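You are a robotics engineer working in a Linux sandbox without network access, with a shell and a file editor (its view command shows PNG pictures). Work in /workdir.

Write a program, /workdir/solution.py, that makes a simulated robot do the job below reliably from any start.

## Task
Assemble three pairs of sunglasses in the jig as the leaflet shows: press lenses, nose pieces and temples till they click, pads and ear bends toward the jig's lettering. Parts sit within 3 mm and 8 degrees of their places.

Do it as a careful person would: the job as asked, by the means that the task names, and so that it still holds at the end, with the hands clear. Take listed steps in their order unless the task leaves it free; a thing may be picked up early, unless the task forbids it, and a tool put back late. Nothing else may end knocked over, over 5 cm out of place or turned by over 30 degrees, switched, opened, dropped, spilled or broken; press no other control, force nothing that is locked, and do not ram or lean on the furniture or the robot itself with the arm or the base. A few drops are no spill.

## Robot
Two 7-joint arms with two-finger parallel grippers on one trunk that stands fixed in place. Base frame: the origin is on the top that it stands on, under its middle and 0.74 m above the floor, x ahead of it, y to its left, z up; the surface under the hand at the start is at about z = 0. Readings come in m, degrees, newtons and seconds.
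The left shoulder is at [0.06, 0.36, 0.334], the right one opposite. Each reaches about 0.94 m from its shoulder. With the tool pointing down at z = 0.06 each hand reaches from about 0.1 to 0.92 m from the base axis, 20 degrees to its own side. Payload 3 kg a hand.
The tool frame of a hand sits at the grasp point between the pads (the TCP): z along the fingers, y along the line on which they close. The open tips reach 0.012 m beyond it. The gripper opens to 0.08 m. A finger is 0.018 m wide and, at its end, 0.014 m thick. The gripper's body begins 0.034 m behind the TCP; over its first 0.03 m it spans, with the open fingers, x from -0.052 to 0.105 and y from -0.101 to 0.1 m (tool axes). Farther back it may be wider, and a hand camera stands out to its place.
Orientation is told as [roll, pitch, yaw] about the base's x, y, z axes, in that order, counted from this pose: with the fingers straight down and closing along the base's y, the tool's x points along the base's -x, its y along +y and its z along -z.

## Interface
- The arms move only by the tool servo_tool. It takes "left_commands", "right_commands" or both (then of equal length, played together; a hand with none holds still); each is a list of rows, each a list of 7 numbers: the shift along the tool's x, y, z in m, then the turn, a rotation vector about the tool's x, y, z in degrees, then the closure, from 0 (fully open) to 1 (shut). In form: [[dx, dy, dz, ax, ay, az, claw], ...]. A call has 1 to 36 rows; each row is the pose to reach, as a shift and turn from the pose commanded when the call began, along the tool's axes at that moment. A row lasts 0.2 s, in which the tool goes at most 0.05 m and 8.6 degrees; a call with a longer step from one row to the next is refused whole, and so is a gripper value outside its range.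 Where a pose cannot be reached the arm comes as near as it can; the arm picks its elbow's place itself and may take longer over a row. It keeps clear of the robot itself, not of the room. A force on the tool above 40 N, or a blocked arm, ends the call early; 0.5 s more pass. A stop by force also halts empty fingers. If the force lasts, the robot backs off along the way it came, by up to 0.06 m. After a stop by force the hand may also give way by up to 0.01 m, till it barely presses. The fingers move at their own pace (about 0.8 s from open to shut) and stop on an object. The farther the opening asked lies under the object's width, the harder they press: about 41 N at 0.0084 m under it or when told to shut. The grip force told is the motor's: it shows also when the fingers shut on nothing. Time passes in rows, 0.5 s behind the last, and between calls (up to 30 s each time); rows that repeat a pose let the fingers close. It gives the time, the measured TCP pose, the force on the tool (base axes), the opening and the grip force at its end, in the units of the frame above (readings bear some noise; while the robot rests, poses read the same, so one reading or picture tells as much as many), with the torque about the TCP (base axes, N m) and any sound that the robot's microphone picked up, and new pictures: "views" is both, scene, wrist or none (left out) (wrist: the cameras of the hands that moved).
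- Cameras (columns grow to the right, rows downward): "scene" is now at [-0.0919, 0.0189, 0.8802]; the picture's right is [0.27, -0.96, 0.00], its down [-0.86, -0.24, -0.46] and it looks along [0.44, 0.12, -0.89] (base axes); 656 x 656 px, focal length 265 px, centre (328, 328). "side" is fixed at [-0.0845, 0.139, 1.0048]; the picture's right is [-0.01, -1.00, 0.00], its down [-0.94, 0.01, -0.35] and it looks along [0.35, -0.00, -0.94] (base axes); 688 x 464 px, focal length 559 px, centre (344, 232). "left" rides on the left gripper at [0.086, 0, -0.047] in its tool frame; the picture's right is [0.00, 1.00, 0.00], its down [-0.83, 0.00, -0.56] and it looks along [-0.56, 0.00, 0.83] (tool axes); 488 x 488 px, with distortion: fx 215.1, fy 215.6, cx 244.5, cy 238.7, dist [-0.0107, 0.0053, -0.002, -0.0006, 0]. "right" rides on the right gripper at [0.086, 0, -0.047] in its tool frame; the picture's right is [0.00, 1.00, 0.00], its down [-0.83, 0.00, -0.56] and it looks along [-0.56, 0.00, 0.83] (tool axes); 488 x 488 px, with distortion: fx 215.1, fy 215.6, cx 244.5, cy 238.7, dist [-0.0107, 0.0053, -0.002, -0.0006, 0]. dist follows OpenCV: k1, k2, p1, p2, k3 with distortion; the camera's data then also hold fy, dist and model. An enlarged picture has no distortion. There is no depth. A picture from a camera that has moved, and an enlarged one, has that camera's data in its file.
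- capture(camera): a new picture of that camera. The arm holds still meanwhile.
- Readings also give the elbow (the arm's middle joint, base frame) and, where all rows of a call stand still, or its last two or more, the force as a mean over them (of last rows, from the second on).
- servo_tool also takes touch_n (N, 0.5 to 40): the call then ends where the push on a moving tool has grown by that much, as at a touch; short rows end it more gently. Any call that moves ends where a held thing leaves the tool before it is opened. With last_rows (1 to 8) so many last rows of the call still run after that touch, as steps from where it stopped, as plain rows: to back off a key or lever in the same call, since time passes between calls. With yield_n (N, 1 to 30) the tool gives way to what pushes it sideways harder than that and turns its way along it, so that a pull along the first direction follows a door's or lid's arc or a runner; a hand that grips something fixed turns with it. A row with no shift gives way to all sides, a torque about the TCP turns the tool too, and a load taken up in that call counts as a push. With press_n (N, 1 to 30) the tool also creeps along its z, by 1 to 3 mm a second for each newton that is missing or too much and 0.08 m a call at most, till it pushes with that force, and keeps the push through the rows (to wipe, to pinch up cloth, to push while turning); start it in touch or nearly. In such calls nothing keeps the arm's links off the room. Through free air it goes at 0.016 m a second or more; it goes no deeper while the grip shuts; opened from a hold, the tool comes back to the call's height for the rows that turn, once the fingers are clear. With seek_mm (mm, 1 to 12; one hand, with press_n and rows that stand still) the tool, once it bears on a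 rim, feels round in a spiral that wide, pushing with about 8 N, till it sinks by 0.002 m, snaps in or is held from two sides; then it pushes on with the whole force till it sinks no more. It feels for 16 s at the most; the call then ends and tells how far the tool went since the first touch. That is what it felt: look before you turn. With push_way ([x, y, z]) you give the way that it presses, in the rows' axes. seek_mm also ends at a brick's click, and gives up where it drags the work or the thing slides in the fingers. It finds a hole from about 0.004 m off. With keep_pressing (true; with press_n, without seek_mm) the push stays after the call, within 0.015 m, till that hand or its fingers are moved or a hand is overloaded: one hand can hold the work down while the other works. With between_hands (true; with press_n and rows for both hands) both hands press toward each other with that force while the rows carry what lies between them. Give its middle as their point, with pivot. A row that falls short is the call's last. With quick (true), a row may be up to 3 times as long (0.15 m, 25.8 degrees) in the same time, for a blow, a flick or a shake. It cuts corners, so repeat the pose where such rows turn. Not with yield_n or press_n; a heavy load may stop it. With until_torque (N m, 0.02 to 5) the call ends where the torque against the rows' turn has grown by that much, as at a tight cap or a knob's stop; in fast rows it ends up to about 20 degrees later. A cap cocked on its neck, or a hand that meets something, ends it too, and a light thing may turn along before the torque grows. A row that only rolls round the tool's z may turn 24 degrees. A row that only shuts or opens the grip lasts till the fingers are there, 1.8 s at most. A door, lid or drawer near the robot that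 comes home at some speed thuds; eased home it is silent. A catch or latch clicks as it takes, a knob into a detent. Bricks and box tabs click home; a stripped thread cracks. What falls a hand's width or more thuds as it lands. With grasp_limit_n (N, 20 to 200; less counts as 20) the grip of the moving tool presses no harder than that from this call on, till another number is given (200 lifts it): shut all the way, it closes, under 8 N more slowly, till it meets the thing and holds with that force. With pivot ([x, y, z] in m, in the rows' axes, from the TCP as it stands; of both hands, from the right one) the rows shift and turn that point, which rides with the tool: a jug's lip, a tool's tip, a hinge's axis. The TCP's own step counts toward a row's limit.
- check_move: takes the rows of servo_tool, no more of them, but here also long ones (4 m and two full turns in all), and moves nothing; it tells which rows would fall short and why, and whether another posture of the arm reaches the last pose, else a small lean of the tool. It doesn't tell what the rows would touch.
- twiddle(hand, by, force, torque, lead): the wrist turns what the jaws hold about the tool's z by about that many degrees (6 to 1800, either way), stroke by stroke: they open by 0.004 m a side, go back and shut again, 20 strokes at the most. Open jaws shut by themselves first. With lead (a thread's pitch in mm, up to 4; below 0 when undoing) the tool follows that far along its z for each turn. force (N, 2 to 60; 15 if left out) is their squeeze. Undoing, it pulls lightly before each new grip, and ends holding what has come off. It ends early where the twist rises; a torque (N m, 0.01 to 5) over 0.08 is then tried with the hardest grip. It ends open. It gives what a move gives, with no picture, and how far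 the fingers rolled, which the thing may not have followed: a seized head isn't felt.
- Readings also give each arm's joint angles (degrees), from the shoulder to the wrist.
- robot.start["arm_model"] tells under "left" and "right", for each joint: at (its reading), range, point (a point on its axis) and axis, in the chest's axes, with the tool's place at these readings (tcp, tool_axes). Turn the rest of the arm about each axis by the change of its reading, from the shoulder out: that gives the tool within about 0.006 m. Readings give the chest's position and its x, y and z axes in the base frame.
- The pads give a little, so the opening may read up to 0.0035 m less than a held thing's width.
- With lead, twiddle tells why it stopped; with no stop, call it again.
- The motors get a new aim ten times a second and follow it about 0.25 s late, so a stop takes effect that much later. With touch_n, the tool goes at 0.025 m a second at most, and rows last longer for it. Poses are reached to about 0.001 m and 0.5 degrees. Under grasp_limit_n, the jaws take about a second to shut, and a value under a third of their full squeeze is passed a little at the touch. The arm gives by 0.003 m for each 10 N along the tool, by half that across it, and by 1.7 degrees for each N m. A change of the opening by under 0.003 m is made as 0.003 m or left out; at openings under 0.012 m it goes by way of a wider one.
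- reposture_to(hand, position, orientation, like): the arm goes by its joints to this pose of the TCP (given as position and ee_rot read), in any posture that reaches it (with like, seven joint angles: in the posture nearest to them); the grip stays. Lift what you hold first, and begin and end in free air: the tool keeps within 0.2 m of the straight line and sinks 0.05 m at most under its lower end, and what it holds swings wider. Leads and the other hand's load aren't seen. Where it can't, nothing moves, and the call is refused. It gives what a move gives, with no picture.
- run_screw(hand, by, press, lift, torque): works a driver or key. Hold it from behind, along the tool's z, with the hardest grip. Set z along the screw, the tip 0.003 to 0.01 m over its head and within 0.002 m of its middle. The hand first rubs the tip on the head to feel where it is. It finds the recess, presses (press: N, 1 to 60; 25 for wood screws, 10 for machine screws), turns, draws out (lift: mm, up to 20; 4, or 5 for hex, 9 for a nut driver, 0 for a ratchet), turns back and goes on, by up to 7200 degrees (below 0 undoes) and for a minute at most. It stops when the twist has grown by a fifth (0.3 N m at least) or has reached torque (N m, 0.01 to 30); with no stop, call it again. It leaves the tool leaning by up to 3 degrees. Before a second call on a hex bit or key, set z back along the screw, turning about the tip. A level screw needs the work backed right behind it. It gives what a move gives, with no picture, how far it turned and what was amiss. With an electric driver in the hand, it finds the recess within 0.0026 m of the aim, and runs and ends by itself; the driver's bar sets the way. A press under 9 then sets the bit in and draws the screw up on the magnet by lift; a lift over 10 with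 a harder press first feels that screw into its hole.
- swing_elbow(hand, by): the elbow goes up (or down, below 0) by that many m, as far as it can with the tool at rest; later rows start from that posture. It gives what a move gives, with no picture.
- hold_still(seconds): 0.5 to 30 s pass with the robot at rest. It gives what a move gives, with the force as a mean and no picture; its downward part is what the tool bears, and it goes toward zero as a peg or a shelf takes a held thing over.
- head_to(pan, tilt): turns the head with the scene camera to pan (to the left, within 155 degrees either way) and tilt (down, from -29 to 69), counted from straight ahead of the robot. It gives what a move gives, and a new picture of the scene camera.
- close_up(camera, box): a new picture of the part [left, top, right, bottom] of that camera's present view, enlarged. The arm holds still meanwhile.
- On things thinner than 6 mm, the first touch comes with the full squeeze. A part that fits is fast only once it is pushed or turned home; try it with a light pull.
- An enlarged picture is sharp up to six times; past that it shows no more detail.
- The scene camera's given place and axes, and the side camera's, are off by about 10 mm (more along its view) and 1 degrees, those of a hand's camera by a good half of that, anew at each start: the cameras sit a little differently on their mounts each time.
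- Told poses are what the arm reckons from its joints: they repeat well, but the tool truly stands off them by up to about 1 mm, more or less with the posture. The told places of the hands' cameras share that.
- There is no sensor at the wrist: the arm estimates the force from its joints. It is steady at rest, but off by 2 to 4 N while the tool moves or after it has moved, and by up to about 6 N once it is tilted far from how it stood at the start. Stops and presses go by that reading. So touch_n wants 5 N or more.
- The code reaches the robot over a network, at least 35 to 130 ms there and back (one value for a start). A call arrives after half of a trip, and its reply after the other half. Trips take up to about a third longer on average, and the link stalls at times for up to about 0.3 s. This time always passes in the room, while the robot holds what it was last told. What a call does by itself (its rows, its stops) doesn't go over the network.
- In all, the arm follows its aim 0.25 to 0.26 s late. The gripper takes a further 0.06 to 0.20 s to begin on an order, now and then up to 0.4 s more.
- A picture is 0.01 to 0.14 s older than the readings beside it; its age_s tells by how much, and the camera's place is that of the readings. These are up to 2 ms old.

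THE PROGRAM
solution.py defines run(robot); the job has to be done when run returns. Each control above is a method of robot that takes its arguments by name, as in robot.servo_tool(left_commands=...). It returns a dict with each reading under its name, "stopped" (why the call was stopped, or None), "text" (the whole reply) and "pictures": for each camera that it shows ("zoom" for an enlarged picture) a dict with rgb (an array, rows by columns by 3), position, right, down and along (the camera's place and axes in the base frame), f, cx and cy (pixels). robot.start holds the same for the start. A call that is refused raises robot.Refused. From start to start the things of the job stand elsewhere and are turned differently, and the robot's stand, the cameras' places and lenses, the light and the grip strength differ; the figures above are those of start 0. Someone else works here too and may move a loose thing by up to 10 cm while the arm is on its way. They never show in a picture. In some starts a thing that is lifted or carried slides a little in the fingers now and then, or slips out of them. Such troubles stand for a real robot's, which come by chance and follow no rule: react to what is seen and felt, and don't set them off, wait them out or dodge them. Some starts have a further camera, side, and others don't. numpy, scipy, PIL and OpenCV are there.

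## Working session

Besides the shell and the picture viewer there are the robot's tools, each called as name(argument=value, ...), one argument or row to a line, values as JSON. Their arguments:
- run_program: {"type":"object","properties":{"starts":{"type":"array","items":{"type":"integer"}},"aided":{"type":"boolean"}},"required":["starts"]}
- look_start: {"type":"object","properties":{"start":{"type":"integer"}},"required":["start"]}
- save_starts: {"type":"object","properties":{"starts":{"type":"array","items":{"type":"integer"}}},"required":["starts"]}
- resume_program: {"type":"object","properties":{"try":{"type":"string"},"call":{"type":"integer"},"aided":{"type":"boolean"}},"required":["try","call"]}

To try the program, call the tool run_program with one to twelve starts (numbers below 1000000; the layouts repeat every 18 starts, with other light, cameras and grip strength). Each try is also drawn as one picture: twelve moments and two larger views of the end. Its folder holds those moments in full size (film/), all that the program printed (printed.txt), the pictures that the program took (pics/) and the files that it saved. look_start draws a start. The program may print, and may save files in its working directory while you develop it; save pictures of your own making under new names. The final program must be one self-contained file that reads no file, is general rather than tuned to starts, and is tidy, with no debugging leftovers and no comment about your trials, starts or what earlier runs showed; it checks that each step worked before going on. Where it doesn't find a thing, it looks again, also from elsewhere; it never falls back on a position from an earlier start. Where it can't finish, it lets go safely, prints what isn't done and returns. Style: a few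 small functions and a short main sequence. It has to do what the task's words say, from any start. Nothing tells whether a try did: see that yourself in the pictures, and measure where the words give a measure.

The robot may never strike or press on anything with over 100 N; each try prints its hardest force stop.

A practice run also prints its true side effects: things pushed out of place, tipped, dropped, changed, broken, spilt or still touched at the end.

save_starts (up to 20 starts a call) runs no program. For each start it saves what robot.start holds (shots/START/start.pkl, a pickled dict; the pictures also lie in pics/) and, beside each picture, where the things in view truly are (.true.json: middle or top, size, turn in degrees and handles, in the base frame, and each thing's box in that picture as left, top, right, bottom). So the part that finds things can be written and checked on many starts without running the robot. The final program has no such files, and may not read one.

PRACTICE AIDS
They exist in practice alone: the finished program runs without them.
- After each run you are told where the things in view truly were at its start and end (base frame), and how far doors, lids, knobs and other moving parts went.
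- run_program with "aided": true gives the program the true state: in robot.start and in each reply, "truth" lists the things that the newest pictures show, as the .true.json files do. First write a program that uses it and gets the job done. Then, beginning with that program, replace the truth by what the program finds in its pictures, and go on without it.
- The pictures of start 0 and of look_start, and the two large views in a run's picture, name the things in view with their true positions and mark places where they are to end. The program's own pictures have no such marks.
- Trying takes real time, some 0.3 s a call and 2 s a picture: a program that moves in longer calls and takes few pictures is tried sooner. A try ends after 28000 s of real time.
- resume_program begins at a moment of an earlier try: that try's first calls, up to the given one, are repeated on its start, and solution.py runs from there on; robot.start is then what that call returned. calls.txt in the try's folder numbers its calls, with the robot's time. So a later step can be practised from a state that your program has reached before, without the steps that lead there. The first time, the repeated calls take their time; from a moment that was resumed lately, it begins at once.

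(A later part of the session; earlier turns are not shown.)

run_program(
  starts=[104,105,106,107,108,109,110,111,112,113,114,115],
)

```text
start 104: the program ran to its end; ended at 1794 s after 948 calls; force stops 1, the hardest at 40 N; side effects: none; picture: runs/043_start104/film.png
truly, at the start (base frame, m): black sunglass front middle [0.433, -0.018, 0.019], turned 105.0 degrees; red sunglass front middle [0.2, 0.215, 0.009], turned 160.0 degrees; cream sunglass front middle [0.301, 0.077, 0.024], turned 37.0 degrees; square green lens middle [0.296, -0.147, 0.024], turned -93.0 degrees; black click-in temple middle [0.385, 0.373, 0.078], turned -180.0 degrees; square green lens middle [0.295, -0.215, 0.024], turned -96.0 degrees; black click-in temple middle [0.345, 0.373, 0.078], turned -180.0 degrees; nose piece middle [0.309, 0.03, 0.018], turned -163.0 degrees; round brown lens middle [0.437, -0.14, 0.024], turned -90.0 degrees; red click-in temple middle [0.305, 0.373, 0.078], turned -180.0 degrees; round brown lens middle [0.437, -0.212, 0.024], turned -90.0 degrees; red click-in temple middle [0.265, 0.373, 0.078], turned -180.0 degrees; nose piece middle [0.247, -0.335, 0.005], turned 128.0 degrees; oval blue lens middle [0.364, -0.144, 0.024], turned -93.0 degrees; cream click-in temple middle [0.465, 0.373, 0.078], turned -180.0 degrees; oval blue lens middle [0.366, -0.219, 0.024], turned -84.0 degrees
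truly, at the end (base frame, m): black sunglass front middle [0.437, 0.02, 0.019], turned -90.0 degrees; red sunglass front middle [0.365, 0.02, 0.019], turned -90.0 degrees; cream sunglass front middle [0.293, 0.02, 0.019], turned -90.0 degrees; square green lens middle [0.437, 0.053, 0.016], turned -91.0 degrees; black click-in temple middle [0.43, 0.086, 0.091], turned -90.0 degrees; square green lens middle [0.437, -0.013, 0.016], turned -91.0 degrees; black click-in temple middle [0.43, -0.047, 0.091], turned -90.0 degrees; nose piece middle [0.44, 0.02, 0.024], turned -90.0 degrees; round brown lens middle [0.365, 0.053, 0.016], turned -129.0 degrees; red click-in temple middle [0.359, 0.087, 0.091], turned -91.0 degrees; round brown lens middle [0.365, -0.013, 0.016], turned -93.0 degrees; red click-in temple middle [0.359, -0.046, 0.091], turned -90.0 degrees; nose piece middle [0.295, 0.02, 0.024], turned -91.0 degrees; oval blue lens middle [0.293, -0.013, 0.016], turned -90.0 degrees; cream click-in temple middle [0.286, 0.086, 0.091], turned -89.0 degrees; oval blue lens middle [0.293, 0.053, 0.016], turned -90.0 degrees
Trying again: the fingers missed a cream front.
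Trying again: the fingers missed a cream front.
Trying again: a cream front does not go down.
Trying again: a cream front is no longer where it was.
All parts are on their seats.

start 105: the program ran to its end; ended at 1687 s after 924 calls; force stops 0; side effects: none; picture: runs/043_start105/film.png
truly, at the start (base frame, m): black sunglass front middle [0.277, 0.151, 0.019], turned 145.0 degrees; red sunglass front middle [0.369, 0.305, 0.024], turned 117.0 degrees; cream sunglass front middle [0.221, 0.301, 0.006], turned 98.0 degrees; square green lens middle [0.291, -0.036, 0.024], turned -86.0 degrees; black click-in temple middle [0.385, 0.473, 0.078], turned 180.0 degrees; square green lens middle [0.289, -0.145, 0.017], turned -92.0 degrees; black click-in temple middle [0.345, 0.473, 0.078], turned 180.0 degrees; nose piece middle [0.506, 0.026, 0.005], turned 99.0 degrees; round brown lens middle [0.428, -0.046, 0.024], turned -93.0 degrees; red click-in temple middle [0.305, 0.473, 0.078], turned 180.0 degrees; round brown lens middle [0.43, -0.114, 0.024], turned -87.0 degrees; red click-in temple middle [0.265, 0.473, 0.078], turned 180.0 degrees; nose piece middle [0.228, -0.257, 0.005], turned -175.0 degrees; oval blue lens middle [0.369, -0.036, 0.024], turned -92.0 degrees; cream click-in temple middle [0.465, 0.473, 0.078], turned 180.0 degrees; oval blue lens middle [0.366, -0.116, 0.024], turned -92.0 degrees
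truly, at the end (base frame, m): black sunglass front middle [0.437, 0.12, 0.019], turned -90.0 degrees; red sunglass front middle [0.365, 0.12, 0.019], turned -90.0 degrees; cream sunglass front middle [0.293, 0.12, 0.019], turned -90.0 degrees; square green lens middle [0.437, 0.087, 0.016], turned -90.0 degrees; black click-in temple middle [0.431, 0.186, 0.091], turned -89.0 degrees; square green lens middle [0.437, 0.153, 0.016], turned -90.0 degrees; black click-in temple middle [0.431, 0.054, 0.091], turned -91.0 degrees; nose piece middle [0.44, 0.12, 0.024], turned -92.0 degrees; round brown lens middle [0.365, 0.153, 0.016], turned -92.0 degrees; red click-in temple middle [0.359, 0.186, 0.091], turned -90.0 degrees; round brown lens middle [0.365, 0.087, 0.016], turned -143.0 degrees; red click-in temple middle [0.359, 0.053, 0.091], turned -89.0 degrees; nose piece middle [0.296, 0.12, 0.024], turned -93.0 degrees; oval blue lens middle [0.293, 0.153, 0.016], turned -90.0 degrees; cream click-in temple middle [0.287, 0.187, 0.091], turned -90.0 degrees; oval blue lens middle [0.293, 0.087, 0.016], turned -90.0 degrees
Trying again: a black front slipped out of the fingers.
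Trying again: a black front slipped out of the fingers.
Trying again: a black front slipped out of the fingers.
Trying again: a black front cannot be moved from where it lies.
Trying again: a black front cannot be moved from where it lies.
Trying again: a nose piece does not lie on its seat.
Trying again: a cream temple is no longer where it was.
All parts are on their seats.

start 106: the program ran to its end; ended at 2159 s after 1108 calls; force stops 3, the hardest at 40 N; side effects: none; picture: runs/043_start106/film.png
truly, at the start (base frame, m): black sunglass front middle [0.332, -0.044, 0.022], turned 141.0 degrees; red sunglass front middle [0.43, 0.212, 0.024], turned -161.0 degrees; cream sunglass front middle [0.476, 0.063, 0.017], turned -53.0 degrees; square green lens middle [0.293, -0.19, 0.024], turned -90.0 degrees; black click-in temple middle [0.385, 0.323, 0.078], turned -180.0 degrees; square green lens middle [0.289, -0.267, 0.024], turned -87.0 degrees; black click-in temple middle [0.345, 0.323, 0.078], turned -180.0 degrees; nose piece middle [0.265, -0.344, 0.011], turned -91.0 degrees; round brown lens middle [0.428, -0.186, 0.024], turned -85.0 degrees; red click-in temple middle [0.305, 0.323, 0.078], turned -180.0 degrees; round brown lens middle [0.437, -0.262, 0.024], turned -90.0 degrees; red click-in temple middle [0.265, 0.323, 0.078], turned -180.0 degrees; nose piece middle [0.569, -0.282, 0.005], turned -135.0 degrees; oval blue lens middle [0.365, -0.19, 0.024], turned -90.0 degrees; cream click-in temple middle [0.465, 0.323, 0.078], turned -180.0 degrees; oval blue lens middle [0.374, -0.253, 0.023], turned -75.0 degrees
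truly, at the end (base frame, m): black sunglass front middle [0.437, -0.03, 0.019], turned -90.0 degrees; red sunglass front middle [0.365, -0.03, 0.019], turned -90.0 degrees; cream sunglass front middle [0.293, -0.03, 0.019], turned -90.0 degrees; square green lens middle [0.437, 0.003, 0.016], turned -90.0 degrees; black click-in temple middle [0.431, 0.037, 0.091], turned -90.0 degrees; square green lens middle [0.437, -0.063, 0.016], turned -90.0 degrees; black click-in temple middle [0.43, -0.096, 0.091], turned -90.0 degrees; nose piece middle [0.296, -0.03, 0.024], turned -89.0 degrees; round brown lens middle [0.365, -0.063, 0.016], turned -82.0 degrees; red click-in temple middle [0.359, 0.036, 0.091], turned -90.0 degrees; round brown lens middle [0.365, 0.003, 0.016], turned -88.0 degrees; red click-in temple middle [0.359, -0.097, 0.091], turned -90.0 degrees; nose piece middle [0.44, -0.03, 0.024], turned -90.0 degrees; oval blue lens middle [0.293, -0.063, 0.016], turned -90.0 degrees; cream click-in temple middle [0.287, 0.036, 0.091], turned -90.0 degrees; oval blue lens middle [0.293, 0.003, 0.016], turned -89.0 degrees
Trying again: the fingers missed a cream front.
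Trying again: the fingers missed a blue lens.
Trying again: a blue lens is no longer where it was.
Trying again: a blue lens slipped out of the fingers.
Trying again: a blue lens cannot be set down as it is held.
Trying again: the fingers missed a nose piece.
All parts are on their seats.

start 107: the program ran to its end; ended at 1888 s after 991 calls; force stops 3, the hardest at 46 N; side effects: none; picture: runs/043_start107/film.png
truly, at the start (base frame, m): black sunglass front middle [0.233, -0.089, 0.014], turned 3.0 degrees; red sunglass front middle [0.375, 0.114, 0.024], turned 160.0 degrees; cream sunglass front middle [0.273, 0.362, 0.006], turned -178.0 degrees; square green lens middle [0.293, -0.24, 0.024], turned -90.0 degrees; black click-in temple middle [0.385, 0.273, 0.078], turned -180.0 degrees; square green lens middle [0.291, -0.325, 0.023], turned -89.0 degrees; black click-in temple middle [0.345, 0.273, 0.078], turned -180.0 degrees; nose piece middle [0.362, -0.104, 0.018], turned 82.0 degrees; round brown lens middle [0.437, -0.24, 0.024], turned -90.0 degrees; red click-in temple middle [0.305, 0.273, 0.078], turned -180.0 degrees; round brown lens middle [0.43, -0.308, 0.024], turned -90.0 degrees; red click-in temple middle [0.265, 0.273, 0.078], turned -180.0 degrees; nose piece middle [0.507, -0.22, 0.005], turned -19.0 degrees; oval blue lens middle [0.362, -0.237, 0.024], turned -91.0 degrees; cream click-in temple middle [0.465, 0.273, 0.078], turned -180.0 degrees; oval blue lens middle [0.364, -0.307, 0.024], turned -93.0 degrees
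truly, at the end (base frame, m): black sunglass front middle [0.437, -0.08, 0.019], turned -90.0 degrees; red sunglass front middle [0.365, -0.08, 0.019], turned -90.0 degrees; cream sunglass front middle [0.293, -0.08, 0.019], turned -90.0 degrees; square green lens middle [0.437, -0.113, 0.016], turned -90.0 degrees; black click-in temple middle [0.431, -0.013, 0.091], turned -90.0 degrees; square green lens middle [0.437, -0.047, 0.016], turned 90.0 degrees; black click-in temple middle [0.431, -0.146, 0.091], turned -91.0 degrees; nose piece middle [0.295, -0.08, 0.024], turned -91.0 degrees; round brown lens middle [0.365, -0.047, 0.016], turned -150.0 degrees; red click-in temple middle [0.359, -0.013, 0.091], turned -91.0 degrees; round brown lens middle [0.365, -0.113, 0.016], turned -93.0 degrees; red click-in temple middle [0.358, -0.146, 0.091], turned -91.0 degrees; nose piece middle [0.44, -0.08, 0.024], turned -91.0 degrees; oval blue lens middle [0.293, -0.113, 0.016], turned -90.0 degrees; cream click-in temple middle [0.286, -0.013, 0.091], turned -90.0 degrees; oval blue lens middle [0.293, -0.047, 0.016], turned -90.0 degrees
Trying again: the fingers missed a nose piece.
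Trying again: a nose piece did not click.
All parts are on their seats.

start 108: the program ran to its end; ended at 1835 s after 965 calls; force stops 2, the hardest at 43 N; side effects: none; picture: runs/043_start108/film.png
truly, at the start (base frame, m): black sunglass front middle [0.489, 0.166, 0.011], turned 92.0 degrees; red sunglass front middle [0.389, 0.154, 0.022], turned -84.0 degrees; cream sunglass front middle [0.385, -0.006, 0.019], turned -36.0 degrees; square green lens middle [0.292, -0.149, 0.024], turned -89.0 degrees; black click-in temple middle [0.385, 0.373, 0.078], turned -180.0 degrees; square green lens middle [0.293, -0.212, 0.024], turned -90.0 degrees; black click-in temple middle [0.345, 0.373, 0.078], turned -180.0 degrees; nose piece middle [0.151, 0.03, 0.005], turned -77.0 degrees; round brown lens middle [0.437, -0.14, 0.024], turned -90.0 degrees; red click-in temple middle [0.305, 0.373, 0.078], turned -180.0 degrees; round brown lens middle [0.429, -0.205, 0.024], turned -87.0 degrees; red click-in temple middle [0.265, 0.373, 0.078], turned -180.0 degrees; nose piece middle [0.192, 0.089, 0.005], turned 111.0 degrees; oval blue lens middle [0.365, -0.14, 0.024], turned -90.0 degrees; cream click-in temple middle [0.465, 0.373, 0.078], turned -180.0 degrees; oval blue lens middle [0.364, -0.225, 0.023], turned -93.0 degrees
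truly, at the end (base frame, m): black sunglass front middle [0.437, 0.02, 0.019], turned -90.0 degrees; red sunglass front middle [0.365, 0.02, 0.019], turned -90.0 degrees; cream sunglass front middle [0.293, 0.02, 0.019], turned -90.0 degrees; square green lens middle [0.437, -0.013, 0.016], turned -90.0 degrees; black click-in temple middle [0.431, 0.087, 0.091], turned -91.0 degrees; square green lens middle [0.437, 0.053, 0.016], turned -91.0 degrees; black click-in temple middle [0.43, -0.046, 0.091], turned -92.0 degrees; nose piece middle [0.44, 0.021, 0.024], turned -96.0 degrees; round brown lens middle [0.365, 0.053, 0.016], turned -132.0 degrees; red click-in temple middle [0.359, 0.087, 0.091], turned -91.0 degrees; round brown lens middle [0.365, -0.013, 0.016], turned -109.0 degrees; red click-in temple middle [0.358, -0.046, 0.091], turned -92.0 degrees; nose piece middle [0.368, 0.02, 0.024], turned -90.0 degrees; oval blue lens middle [0.293, -0.013, 0.016], turned -89.0 degrees; cream click-in temple middle [0.286, 0.087, 0.091], turned -90.0 degrees; oval blue lens middle [0.293, 0.053, 0.016], turned -91.0 degrees
Trying again: a nose piece does not lie on its seat.
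Trying again: a nose piece did not click.
All parts are on their seats.

start 109: the program ran to its end; ended at 3055 s after 1160 calls; force stops 1, the hardest at 40 N; side effects: none; picture: runs/043_start109/film.png
truly, at the start (base frame, m): black sunglass front middle [0.397, 0.026, 0.022], turned -68.0 degrees; red sunglass front middle [0.205, 0.12, 0.006], turned 100.0 degrees; cream sunglass front middle [0.225, 0.375, 0.009], turned -94.0 degrees; square green lens middle [0.301, -0.147, 0.024], turned -92.0 degrees; black click-in temple middle [0.385, 0.373, 0.078], turned -180.0 degrees; square green lens middle [0.292, -0.225, 0.023], turned -88.0 degrees; black click-in temple middle [0.345, 0.373, 0.078], turned -180.0 degrees; nose piece middle [0.199, -0.21, 0.005], turned -112.0 degrees; round brown lens middle [0.437, -0.14, 0.024], turned -90.0 degrees; red click-in temple middle [0.305, 0.373, 0.078], turned -180.0 degrees; round brown lens middle [0.427, -0.207, 0.024], turned -97.0 degrees; red click-in temple middle [0.265, 0.373, 0.078], turned -180.0 degrees; nose piece middle [0.499, -0.336, 0.005], turned 30.0 degrees; oval blue lens middle [0.365, -0.14, 0.024], turned -90.0 degrees; cream click-in temple middle [0.465, 0.373, 0.078], turned -180.0 degrees; oval blue lens middle [0.363, -0.21, 0.024], turned -83.0 degrees
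truly, at the end (base frame, m): black sunglass front middle [0.437, 0.02, 0.019], turned -90.0 degrees; red sunglass front middle [0.365, 0.02, 0.019], turned -90.0 degrees; cream sunglass front middle [0.207, 0.375, 0.006], turned -134.0 degrees; square green lens middle [0.301, -0.147, 0.024], turned -92.0 degrees; black click-in temple middle [0.385, 0.373, 0.078], turned -180.0 degrees; square green lens middle [0.292, -0.225, 0.023], turned -88.0 degrees; black click-in temple middle [0.345, 0.373, 0.078], turned -180.0 degrees; nose piece middle [0.199, -0.21, 0.005], turned -112.0 degrees; round brown lens middle [0.437, -0.14, 0.024], turned -90.0 degrees; red click-in temple middle [0.305, 0.373, 0.078], turned -180.0 degrees; round brown lens middle [0.427, -0.207, 0.024], turned -97.0 degrees; red click-in temple middle [0.264, 0.374, 0.077], turned -180.0 degrees; nose piece middle [0.499, -0.336, 0.005], turned 30.0 degrees; oval blue lens middle [0.365, -0.14, 0.024], turned -90.0 degrees; cream click-in temple middle [0.465, 0.373, 0.078], turned -180.0 degrees; oval blue lens middle [0.363, -0.21, 0.024], turned -83.0 degrees
Trying again: a cream front is no longer where it was.
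Trying again: a red front is no longer where it was.
Trying again: the left arm found no way.
Trying again: a cream front cannot be moved from where it lies.
Trying again: the left arm found no way.
Trying again: the left arm found no way.
Trying again: the left arm found no way.
Trying again: a cream front cannot be moved from where it lies.
Trying again: a cream front cannot be moved from where it lies.
Trying again: a cream front cannot be moved from where it lies.
Trying again: a cream front cannot be moved from where it lies.
Trying again: a cream front cannot be moved from where it lies.
Trying again: a cream front cannot be moved from where it lies.
Trying again: a cream front cannot be moved from where it lies.
Trying again: a cream front cannot be moved from where it lies.
Trying again: a cream front cannot be moved from where it lies.
Trying again: a cream front cannot be moved from where it lies.
Trying again: a cream front cannot be moved from where it lies.
Trying again: a cream front cannot be moved from where it lies.
Trying again: a cream front cannot be moved from where it lies.
Trying again: a cream front cannot be moved from where it lies.
Trying again: a cream front cannot be moved from where it lies.
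Trying again: a cream front cannot be moved from where it lies.
Trying again: a cream front cannot be moved from where it lies.
Trying again: a cream front cannot be moved from where it lies.
Trying again: a cream front cannot be moved from where it lies.
Trying again: a cream front cannot be moved from where it lies.
Trying again: a cream front cannot be moved from where it lies.
Stopped: gave up on a cream front.
Not done: cream front of the cream pair, blue lens of the cream pair, blue lens of the cream pair, brown lens of the red pair, brown lens of the red pair, green lens of the black pair, green lens of the black pair, nose piece of the cream pair, nose piece of the red pair, nose piece of the black pair, cream temple of the cream pair, cream temple of the cream pair, red temple of the red pair, red temple of the red pair, black temple of the black pair, black temple of the black pair

start 110: the program ran to its end; ended at 1570 s after 843 calls; force stops 4, the hardest at 46 N; side effects: none; picture: runs/043_start110/film.png
truly, at the start (base frame, m): black sunglass front middle [0.552, 0.309, 0.006], turned 143.0 degrees; red sunglass front middle [0.319, 0.097, 0.02], turned -82.0 degrees; cream sunglass front middle [0.436, 0.148, 0.024], turned -96.0 degrees; square green lens middle [0.298, -0.237, 0.024], turned -82.0 degrees; black click-in temple middle [0.385, 0.273, 0.078], turned -180.0 degrees; square green lens middle [0.293, -0.312, 0.024], turned -90.0 degrees; black click-in temple middle [0.345, 0.273, 0.078], turned -180.0 degrees; nose piece middle [0.3, -0.168, 0.013], turned -48.0 degrees; round brown lens middle [0.43, -0.247, 0.024], turned -84.0 degrees; red click-in temple middle [0.305, 0.273, 0.078], turned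 -180.0 degrees; round brown lens middle [0.434, -0.313, 0.024], turned -87.0 degrees; red click-in temple middle [0.265, 0.273, 0.078], turned -180.0 degrees; nose piece middle [0.281, -0.393, 0.014], turned 112.0 degrees; oval blue lens middle [0.365, -0.24, 0.024], turned -90.0 degrees; cream click-in temple middle [0.465, 0.273, 0.078], turned -180.0 degrees; oval blue lens middle [0.361, -0.314, 0.024], turned -90.0 degrees
truly, at the end (base frame, m): black sunglass front middle [0.437, -0.08, 0.019], turned -90.0 degrees; red sunglass front middle [0.365, -0.08, 0.019], turned -90.0 degrees; cream sunglass front middle [0.293, -0.08, 0.019], turned -90.0 degrees; square green lens middle [0.437, -0.047, 0.016], turned -90.0 degrees; black click-in temple middle [0.43, -0.014, 0.091], turned -90.0 degrees; square green lens middle [0.437, -0.113, 0.016], turned -90.0 degrees; black click-in temple middle [0.431, -0.146, 0.091], turned -90.0 degrees; nose piece middle [0.368, -0.08, 0.024], turned -89.0 degrees; round brown lens middle [0.365, -0.113, 0.016], turned -106.0 degrees; red click-in temple middle [0.359, -0.014, 0.091], turned -90.0 degrees; round brown lens middle [0.365, -0.047, 0.016], turned -89.0 degrees; red click-in temple middle [0.359, -0.147, 0.091], turned -90.0 degrees; nose piece middle [0.296, -0.08, 0.024], turned -90.0 degrees; oval blue lens middle [0.293, -0.113, 0.016], turned -90.0 degrees; cream click-in temple middle [0.287, -0.014, 0.091], turned -91.0 degrees; oval blue lens middle [0.293, -0.047, 0.016], turned -89.0 degrees
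All parts are on their seats.

start 111: the program ran to its end; ended at 1693 s after 878 calls; force stops 0; side effects: none; picture: runs/043_start111/film.png
truly, at the start (base frame, m): black sunglass front middle [0.26, 0.025, 0.012], turned -180.0 degrees; red sunglass front middle [0.28, -0.064, 0.019], turned -165.0 degrees; cream sunglass front middle [0.177, 0.204, 0.006], turned 105.0 degrees; square green lens middle [0.293, -0.24, 0.024], turned -90.0 degrees; black click-in temple middle [0.385, 0.273, 0.078], turned -180.0 degrees; square green lens middle [0.293, -0.312, 0.024], turned -90.0 degrees; black click-in temple middle [0.345, 0.273, 0.078], turned -180.0 degrees; nose piece middle [0.163, -0.165, 0.005], turned -71.0 degrees; round brown lens middle [0.437, -0.24, 0.024], turned -90.0 degrees; red click-in temple middle [0.305, 0.273, 0.078], turned -180.0 degrees; round brown lens middle [0.434, -0.319, 0.024], turned -89.0 degrees; red click-in temple middle [0.265, 0.273, 0.078], turned -180.0 degrees; nose piece middle [0.501, -0.193, 0.005], turned 49.0 degrees; oval blue lens middle [0.365, -0.24, 0.024], turned -90.0 degrees; cream click-in temple middle [0.465, 0.273, 0.078], turned -180.0 degrees; oval blue lens middle [0.36, -0.316, 0.024], turned -93.0 degrees
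truly, at the end (base frame, m): black sunglass front middle [0.437, -0.08, 0.019], turned -90.0 degrees; red sunglass front middle [0.365, -0.08, 0.019], turned -90.0 degrees; cream sunglass front middle [0.293, -0.08, 0.019], turned -90.0 degrees; square green lens middle [0.437, -0.047, 0.016], turned -91.0 degrees; black click-in temple middle [0.431, -0.013, 0.091], turned -90.0 degrees; square green lens middle [0.437, -0.113, 0.016], turned -90.0 degrees; black click-in temple middle [0.43, -0.146, 0.091], turned -90.0 degrees; nose piece middle [0.368, -0.08, 0.024], turned -91.0 degrees; round brown lens middle [0.365, -0.047, 0.016], turned -150.0 degrees; red click-in temple middle [0.358, -0.146, 0.091], turned -90.0 degrees; round brown lens middle [0.365, -0.113, 0.016], turned -84.0 degrees; red click-in temple middle [0.359, -0.013, 0.091], turned -90.0 degrees; nose piece middle [0.44, -0.08, 0.024], turned -91.0 degrees; oval blue lens middle [0.293, -0.047, 0.016], turned -90.0 degrees; cream click-in temple middle [0.286, -0.013, 0.091], turned -91.0 degrees; oval blue lens middle [0.293, -0.113, 0.016], turned -90.0 degrees
Trying again: a cream front slipped out of the fingers.
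Trying again: a red temple slipped out of the fingers.
Trying again: a red temple slipped out of the fingers.
All parts are on their seats.

start 112: the program ran to its end; ended at 1733 s after 883 calls; force stops 1, the hardest at 40 N; side effects: none; picture: runs/043_start112/film.png
truly, at the start (base frame, m): black sunglass front middle [0.187, 0.215, 0.006], turned 30.0 degrees; red sunglass front middle [0.246, 0.101, 0.016], turned -162.0 degrees; cream sunglass front middle [0.444, -0.028, 0.019], turned 4.0 degrees; square green lens middle [0.297, -0.134, 0.024], turned -91.0 degrees; black click-in temple middle [0.385, 0.373, 0.078], turned 180.0 degrees; square green lens middle [0.289, -0.215, 0.024], turned -92.0 degrees; black click-in temple middle [0.345, 0.373, 0.078], turned 180.0 degrees; nose piece middle [0.319, -0.273, 0.011], turned -121.0 degrees; round brown lens middle [0.437, -0.14, 0.024], turned -90.0 degrees; red click-in temple middle [0.305, 0.373, 0.078], turned 180.0 degrees; round brown lens middle [0.437, -0.212, 0.024], turned -90.0 degrees; red click-in temple middle [0.265, 0.373, 0.078], turned 180.0 degrees; nose piece middle [0.4, 0.051, 0.013], turned 179.0 degrees; oval blue lens middle [0.365, -0.14, 0.024], turned -90.0 degrees; cream click-in temple middle [0.465, 0.373, 0.078], turned 180.0 degrees; oval blue lens middle [0.365, -0.21, 0.024], turned -91.0 degrees
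truly, at the end (base frame, m): black sunglass front middle [0.437, 0.02, 0.019], turned -90.0 degrees; red sunglass front middle [0.365, 0.02, 0.019], turned -90.0 degrees; cream sunglass front middle [0.293, 0.02, 0.019], turned -90.0 degrees; square green lens middle [0.437, 0.053, 0.016], turned -89.0 degrees; black click-in temple middle [0.43, 0.087, 0.091], turned -90.0 degrees; square green lens middle [0.437, -0.013, 0.016], turned -90.0 degrees; black click-in temple middle [0.431, -0.046, 0.091], turned -89.0 degrees; nose piece middle [0.296, 0.02, 0.024], turned -91.0 degrees; round brown lens middle [0.365, 0.053, 0.016], turned -168.0 degrees; red click-in temple middle [0.359, 0.087, 0.091], turned -89.0 degrees; round brown lens middle [0.365, -0.013, 0.016], turned -112.0 degrees; red click-in temple middle [0.358, -0.046, 0.091], turned -90.0 degrees; nose piece middle [0.44, 0.02, 0.024], turned -91.0 degrees; oval blue lens middle [0.293, 0.053, 0.016], turned -90.0 degrees; cream click-in temple middle [0.287, 0.086, 0.091], turned -90.0 degrees; oval blue lens middle [0.293, -0.013, 0.016], turned -92.0 degrees
Trying again: a red front slipped out of the fingers.
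Trying again: the fingers missed a nose piece.
All parts are on their seats.

start 113: the program ran to its end; ended at 2240 s after 1144 calls; force stops 0; side effects: none; picture: runs/043_start113/film.png
truly, at the start (base frame, m): black sunglass front middle [0.123, -0.06, 0.006], turned -94.0 degrees; red sunglass front middle [0.241, -0.028, 0.023], turned -153.0 degrees; cream sunglass front middle [0.364, 0.159, 0.024], turned -164.0 degrees; square green lens middle [0.24, -0.246, 0.024], turned -84.0 degrees; black click-in temple middle [0.335, 0.273, 0.078], turned 180.0 degrees; square green lens middle [0.238, -0.339, 0.016], turned -87.0 degrees; black click-in temple middle [0.295, 0.273, 0.078], turned 180.0 degrees; nose piece middle [0.275, -0.445, 0.005], turned 23.0 degrees; round brown lens middle [0.387, -0.24, 0.024], turned -90.0 degrees; red click-in temple middle [0.255, 0.273, 0.078], turned 180.0 degrees; round brown lens middle [0.387, -0.305, 0.024], turned -89.0 degrees; red click-in temple middle [0.215, 0.273, 0.078], turned 180.0 degrees; nose piece middle [0.359, -0.486, 0.005], turned -6.0 degrees; oval blue lens middle [0.314, -0.243, 0.024], turned -90.0 degrees; cream click-in temple middle [0.415, 0.273, 0.078], turned 180.0 degrees; oval blue lens middle [0.315, -0.312, 0.024], turned -90.0 degrees
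truly, at the end (base frame, m): black sunglass front middle [0.387, -0.08, 0.019], turned -90.0 degrees; red sunglass front middle [0.315, -0.08, 0.019], turned -90.0 degrees; cream sunglass front middle [0.243, -0.08, 0.019], turned -90.0 degrees; square green lens middle [0.387, -0.113, 0.016], turned -90.0 degrees; black click-in temple middle [0.38, -0.013, 0.091], turned -90.0 degrees; square green lens middle [0.387, -0.047, 0.016], turned 90.0 degrees; black click-in temple middle [0.38, -0.146, 0.091], turned -90.0 degrees; nose piece middle [0.246, -0.08, 0.024], turned -90.0 degrees; round brown lens middle [0.315, -0.047, 0.016], turned -169.0 degrees; red click-in temple middle [0.309, -0.013, 0.091], turned -90.0 degrees; round brown lens middle [0.315, -0.113, 0.016], turned -112.0 degrees; red click-in temple middle [0.308, -0.146, 0.091], turned -90.0 degrees; nose piece middle [0.318, -0.08, 0.024], turned -90.0 degrees; oval blue lens middle [0.243, -0.047, 0.016], turned -90.0 degrees; cream click-in temple middle [0.237, -0.014, 0.091], turned -89.0 degrees; oval blue lens middle [0.243, -0.113, 0.016], turned -91.0 degrees
Trying again: the fingers missed a red front.
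Trying again: the fingers missed a red front.
Trying again: the left arm found no way.
Trying again: the fingers missed a green lens.
Trying again: a green lens is no longer where it was.
All parts are on their seats.

start 114: the program ran to its end; ended at 5389 s after 2724 calls; force stops 7, the hardest at 43 N; side effects: none; picture: runs/043_start114/film.png
truly, at the start (base frame, m): black sunglass front middle [0.165, 0.566, 0.006], turned -94.0 degrees; red sunglass front middle [0.359, 0.328, 0.024], turned -47.0 degrees; cream sunglass front middle [0.323, 0.147, 0.019], turned -33.0 degrees; square green lens middle [0.239, 0.015, 0.024], turned -86.0 degrees; black click-in temple middle [0.335, 0.523, 0.078], turned 180.0 degrees; square green lens middle [0.245, -0.053, 0.024], turned -92.0 degrees; black click-in temple middle [0.295, 0.523, 0.078], turned 180.0 degrees; nose piece middle [0.493, -0.152, 0.005], turned 148.0 degrees; round brown lens middle [0.387, 0.01, 0.024], turned -90.0 degrees; red click-in temple middle [0.255, 0.523, 0.078], turned 180.0 degrees; round brown lens middle [0.387, -0.062, 0.024], turned -90.0 degrees; red click-in temple middle [0.215, 0.523, 0.078], turned 180.0 degrees; nose piece middle [0.183, 0.141, 0.007], turned 66.0 degrees; oval blue lens middle [0.315, 0.01, 0.024], turned -90.0 degrees; cream click-in temple middle [0.415, 0.523, 0.078], turned 180.0 degrees; oval blue lens middle [0.315, -0.062, 0.024], turned -90.0 degrees
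truly, at the end (base frame, m): black sunglass front middle [0.646, -0.292, 0.005], turned -114.0 degrees; red sunglass front middle [0.315, 0.17, 0.019], turned -90.0 degrees; cream sunglass front middle [0.243, 0.17, 0.019], turned -90.0 degrees; square green lens middle [0.633, -0.322, 0.008], turned -114.0 degrees; black click-in temple middle [0.335, 0.523, 0.078], turned 180.0 degrees; square green lens middle [0.66, -0.262, 0.008], turned -114.0 degrees; black click-in temple middle [0.295, 0.523, 0.078], turned 180.0 degrees; nose piece middle [0.246, 0.17, 0.024], turned -91.0 degrees; round brown lens middle [0.315, 0.137, 0.016], turned -51.0 degrees; red click-in temple middle [0.255, 0.523, 0.078], turned 180.0 degrees; round brown lens middle [0.315, 0.203, 0.016], turned 64.0 degrees; red click-in temple middle [0.215, 0.523, 0.078], turned 180.0 degrees; nose piece middle [0.318, 0.17, 0.024], turned -91.0 degrees; oval blue lens middle [0.243, 0.137, 0.016], turned -90.0 degrees; cream click-in temple middle [0.415, 0.523, 0.078], turned 180.0 degrees; oval blue lens middle [0.243, 0.203, 0.016], turned -89.0 degrees
Trying again: the fingers missed a black front.
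Trying again: a black front is no longer where it was.
Trying again: a black front does not go down.
Trying again: a black front slipped out of the fingers.
Trying again: a brown lens slipped out of the fingers.
Trying again: the fingers missed a nose piece.
Trying again: a green lens slipped out of the fingers.
Trying again: a green lens cannot be moved from where it lies.
Trying again: a brown lens cannot be set down as it is held.
Trying again: a green lens cannot be moved from where it lies.
Trying again: a green lens cannot be moved from where it lies.
Trying again: a brown lens cannot be moved from where it lies.
Trying again: a brown lens cannot be moved from where it lies.
Trying again: a brown lens slipped out of the fingers.
Trying again: a brown lens slipped out of the fingers.
Trying again: a brown lens cannot be set down as it is held.
Trying again: a nose piece did not click.
Trying again: the right arm found no way.
Trying again: a nose piece does not go down.
Trying again: a nose piece does not go down.
Trying again: a nose piece does not go down.
Trying again: a nose piece does not go down.
Trying again: a nose piece does not go down.
Trying again: a nose piece does not go down.
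Trying again: a nose piece does not lie on its seat.
Trying again: a nose piece does not lie on its seat.
Trying again: a nose piece does not lie on its seat.
Trying again: a nose piece does not go down.
Trying again: a nose piece does not lie on its seat.
Trying again: a nose piece does not go down.
Trying again: a nose piece does not go down.
Trying again: a nose piece does not go down.
Trying again: a nose piece does not go down.
Trying again: a nose piece does not go down.
Trying again: a nose piece did not click.
Trying again: the fingers missed a black front.
Trying again: a black front is no longer where it was.
Trying again: a black front was not found.
Stopped: gave up on a black front.
Not done: black front of the black pair, nose piece of the black pair, cream temple of the cream pair, cream temple of the cream pair, red temple of the red pair, red temple of the red pair, black temple of the black pair, black temple of the black pair

start 115: the program ran to its end; ended at 1467 s after 800 calls; force stops 0; side effects: none; picture: runs/043_start115/film.png
truly, at the start (base frame, m): black sunglass front middle [0.193, 0.278, 0.006], turned 71.0 degrees; red sunglass front middle [0.348, 0.229, 0.024], turned 162.0 degrees; cream sunglass front middle [0.326, 0.001, 0.019], turned -19.0 degrees; square green lens middle [0.293, -0.14, 0.024], turned -90.0 degrees; black click-in temple middle [0.385, 0.373, 0.078], turned -180.0 degrees; square green lens middle [0.296, -0.205, 0.024], turned -90.0 degrees; black click-in temple middle [0.345, 0.373, 0.078], turned -180.0 degrees; nose piece middle [0.254, -0.345, 0.005], turned 109.0 degrees; round brown lens middle [0.437, -0.14, 0.024], turned -90.0 degrees; red click-in temple middle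 [0.305, 0.373, 0.078], turned -180.0 degrees; round brown lens middle [0.437, -0.212, 0.024], turned -90.0 degrees; red click-in temple middle [0.265, 0.373, 0.078], turned -180.0 degrees; nose piece middle [0.143, -0.162, 0.005], turned 134.0 degrees; oval blue lens middle [0.365, -0.14, 0.024], turned -90.0 degrees; cream click-in temple middle [0.465, 0.373, 0.078], turned -180.0 degrees; oval blue lens middle [0.369, -0.221, 0.024], turned -83.0 degrees
truly, at the end (base frame, m): black sunglass front middle [0.437, 0.02, 0.019], turned -90.0 degrees; red sunglass front middle [0.365, 0.02, 0.019], turned -90.0 degrees; cream sunglass front middle [0.293, 0.02, 0.019], turned -90.0 degrees; square green lens middle [0.437, 0.053, 0.016], turned -90.0 degrees; black click-in temple middle [0.431, 0.087, 0.091], turned -91.0 degrees; square green lens middle [0.437, -0.013, 0.016], turned -90.0 degrees; black click-in temple middle [0.431, -0.046, 0.091], turned -91.0 degrees; nose piece middle [0.296, 0.02, 0.024], turned -90.0 degrees; round brown lens middle [0.365, 0.053, 0.016], turned -173.0 degrees; red click-in temple middle [0.358, 0.087, 0.091], turned -91.0 degrees; round brown lens middle [0.365, -0.013, 0.016], turned -91.0 degrees; red click-in temple middle [0.358, -0.046, 0.091], turned -91.0 degrees; nose piece middle [0.44, 0.02, 0.024], turned -91.0 degrees; oval blue lens middle [0.293, -0.013, 0.016], turned -90.0 degrees; cream click-in temple middle [0.287, 0.086, 0.091], turned -90.0 degrees; oval blue lens middle [0.293, 0.053, 0.016], turned -90.0 degrees
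Trying again: a black front does not go down.
All parts are on their seats.
```

```bash
cd /workdir
ls runs/043_start109 runs/043_start109/film; ls runs/043_start109/pics | wc -l; ls runs/043_start109/pics | head -5; ls runs/043_start114/pics | wc -l; ls runs/043_start114/pics | tail -4; head -3 runs/043_start109/calls.txt; df -h /workdir | tail -1
```

```text
runs/043_start109:
calls.txt
film
film.png
pics
printed.txt
solution.py

runs/043_start109/film:
00_0s.png
01_52s.png
02_141s.png
03_233s.png
04_374s.png
05_763s.png
06_953s.png
07_1326s.png
08_1647s.png
09_2074s.png
10_2896s.png
11_3055s.png
718
000_left.json
000_left.png
000_right.json
000_right.png
000_scene.json
1288
989_zoom.json
989_zoom.png
997_zoom.json
997_zoom.png
1 5.6 s servo_tool
2 10.1 s servo_tool
3 11.8 s reposture_to
/dev/vda        252G   15G   67G  19% /
```

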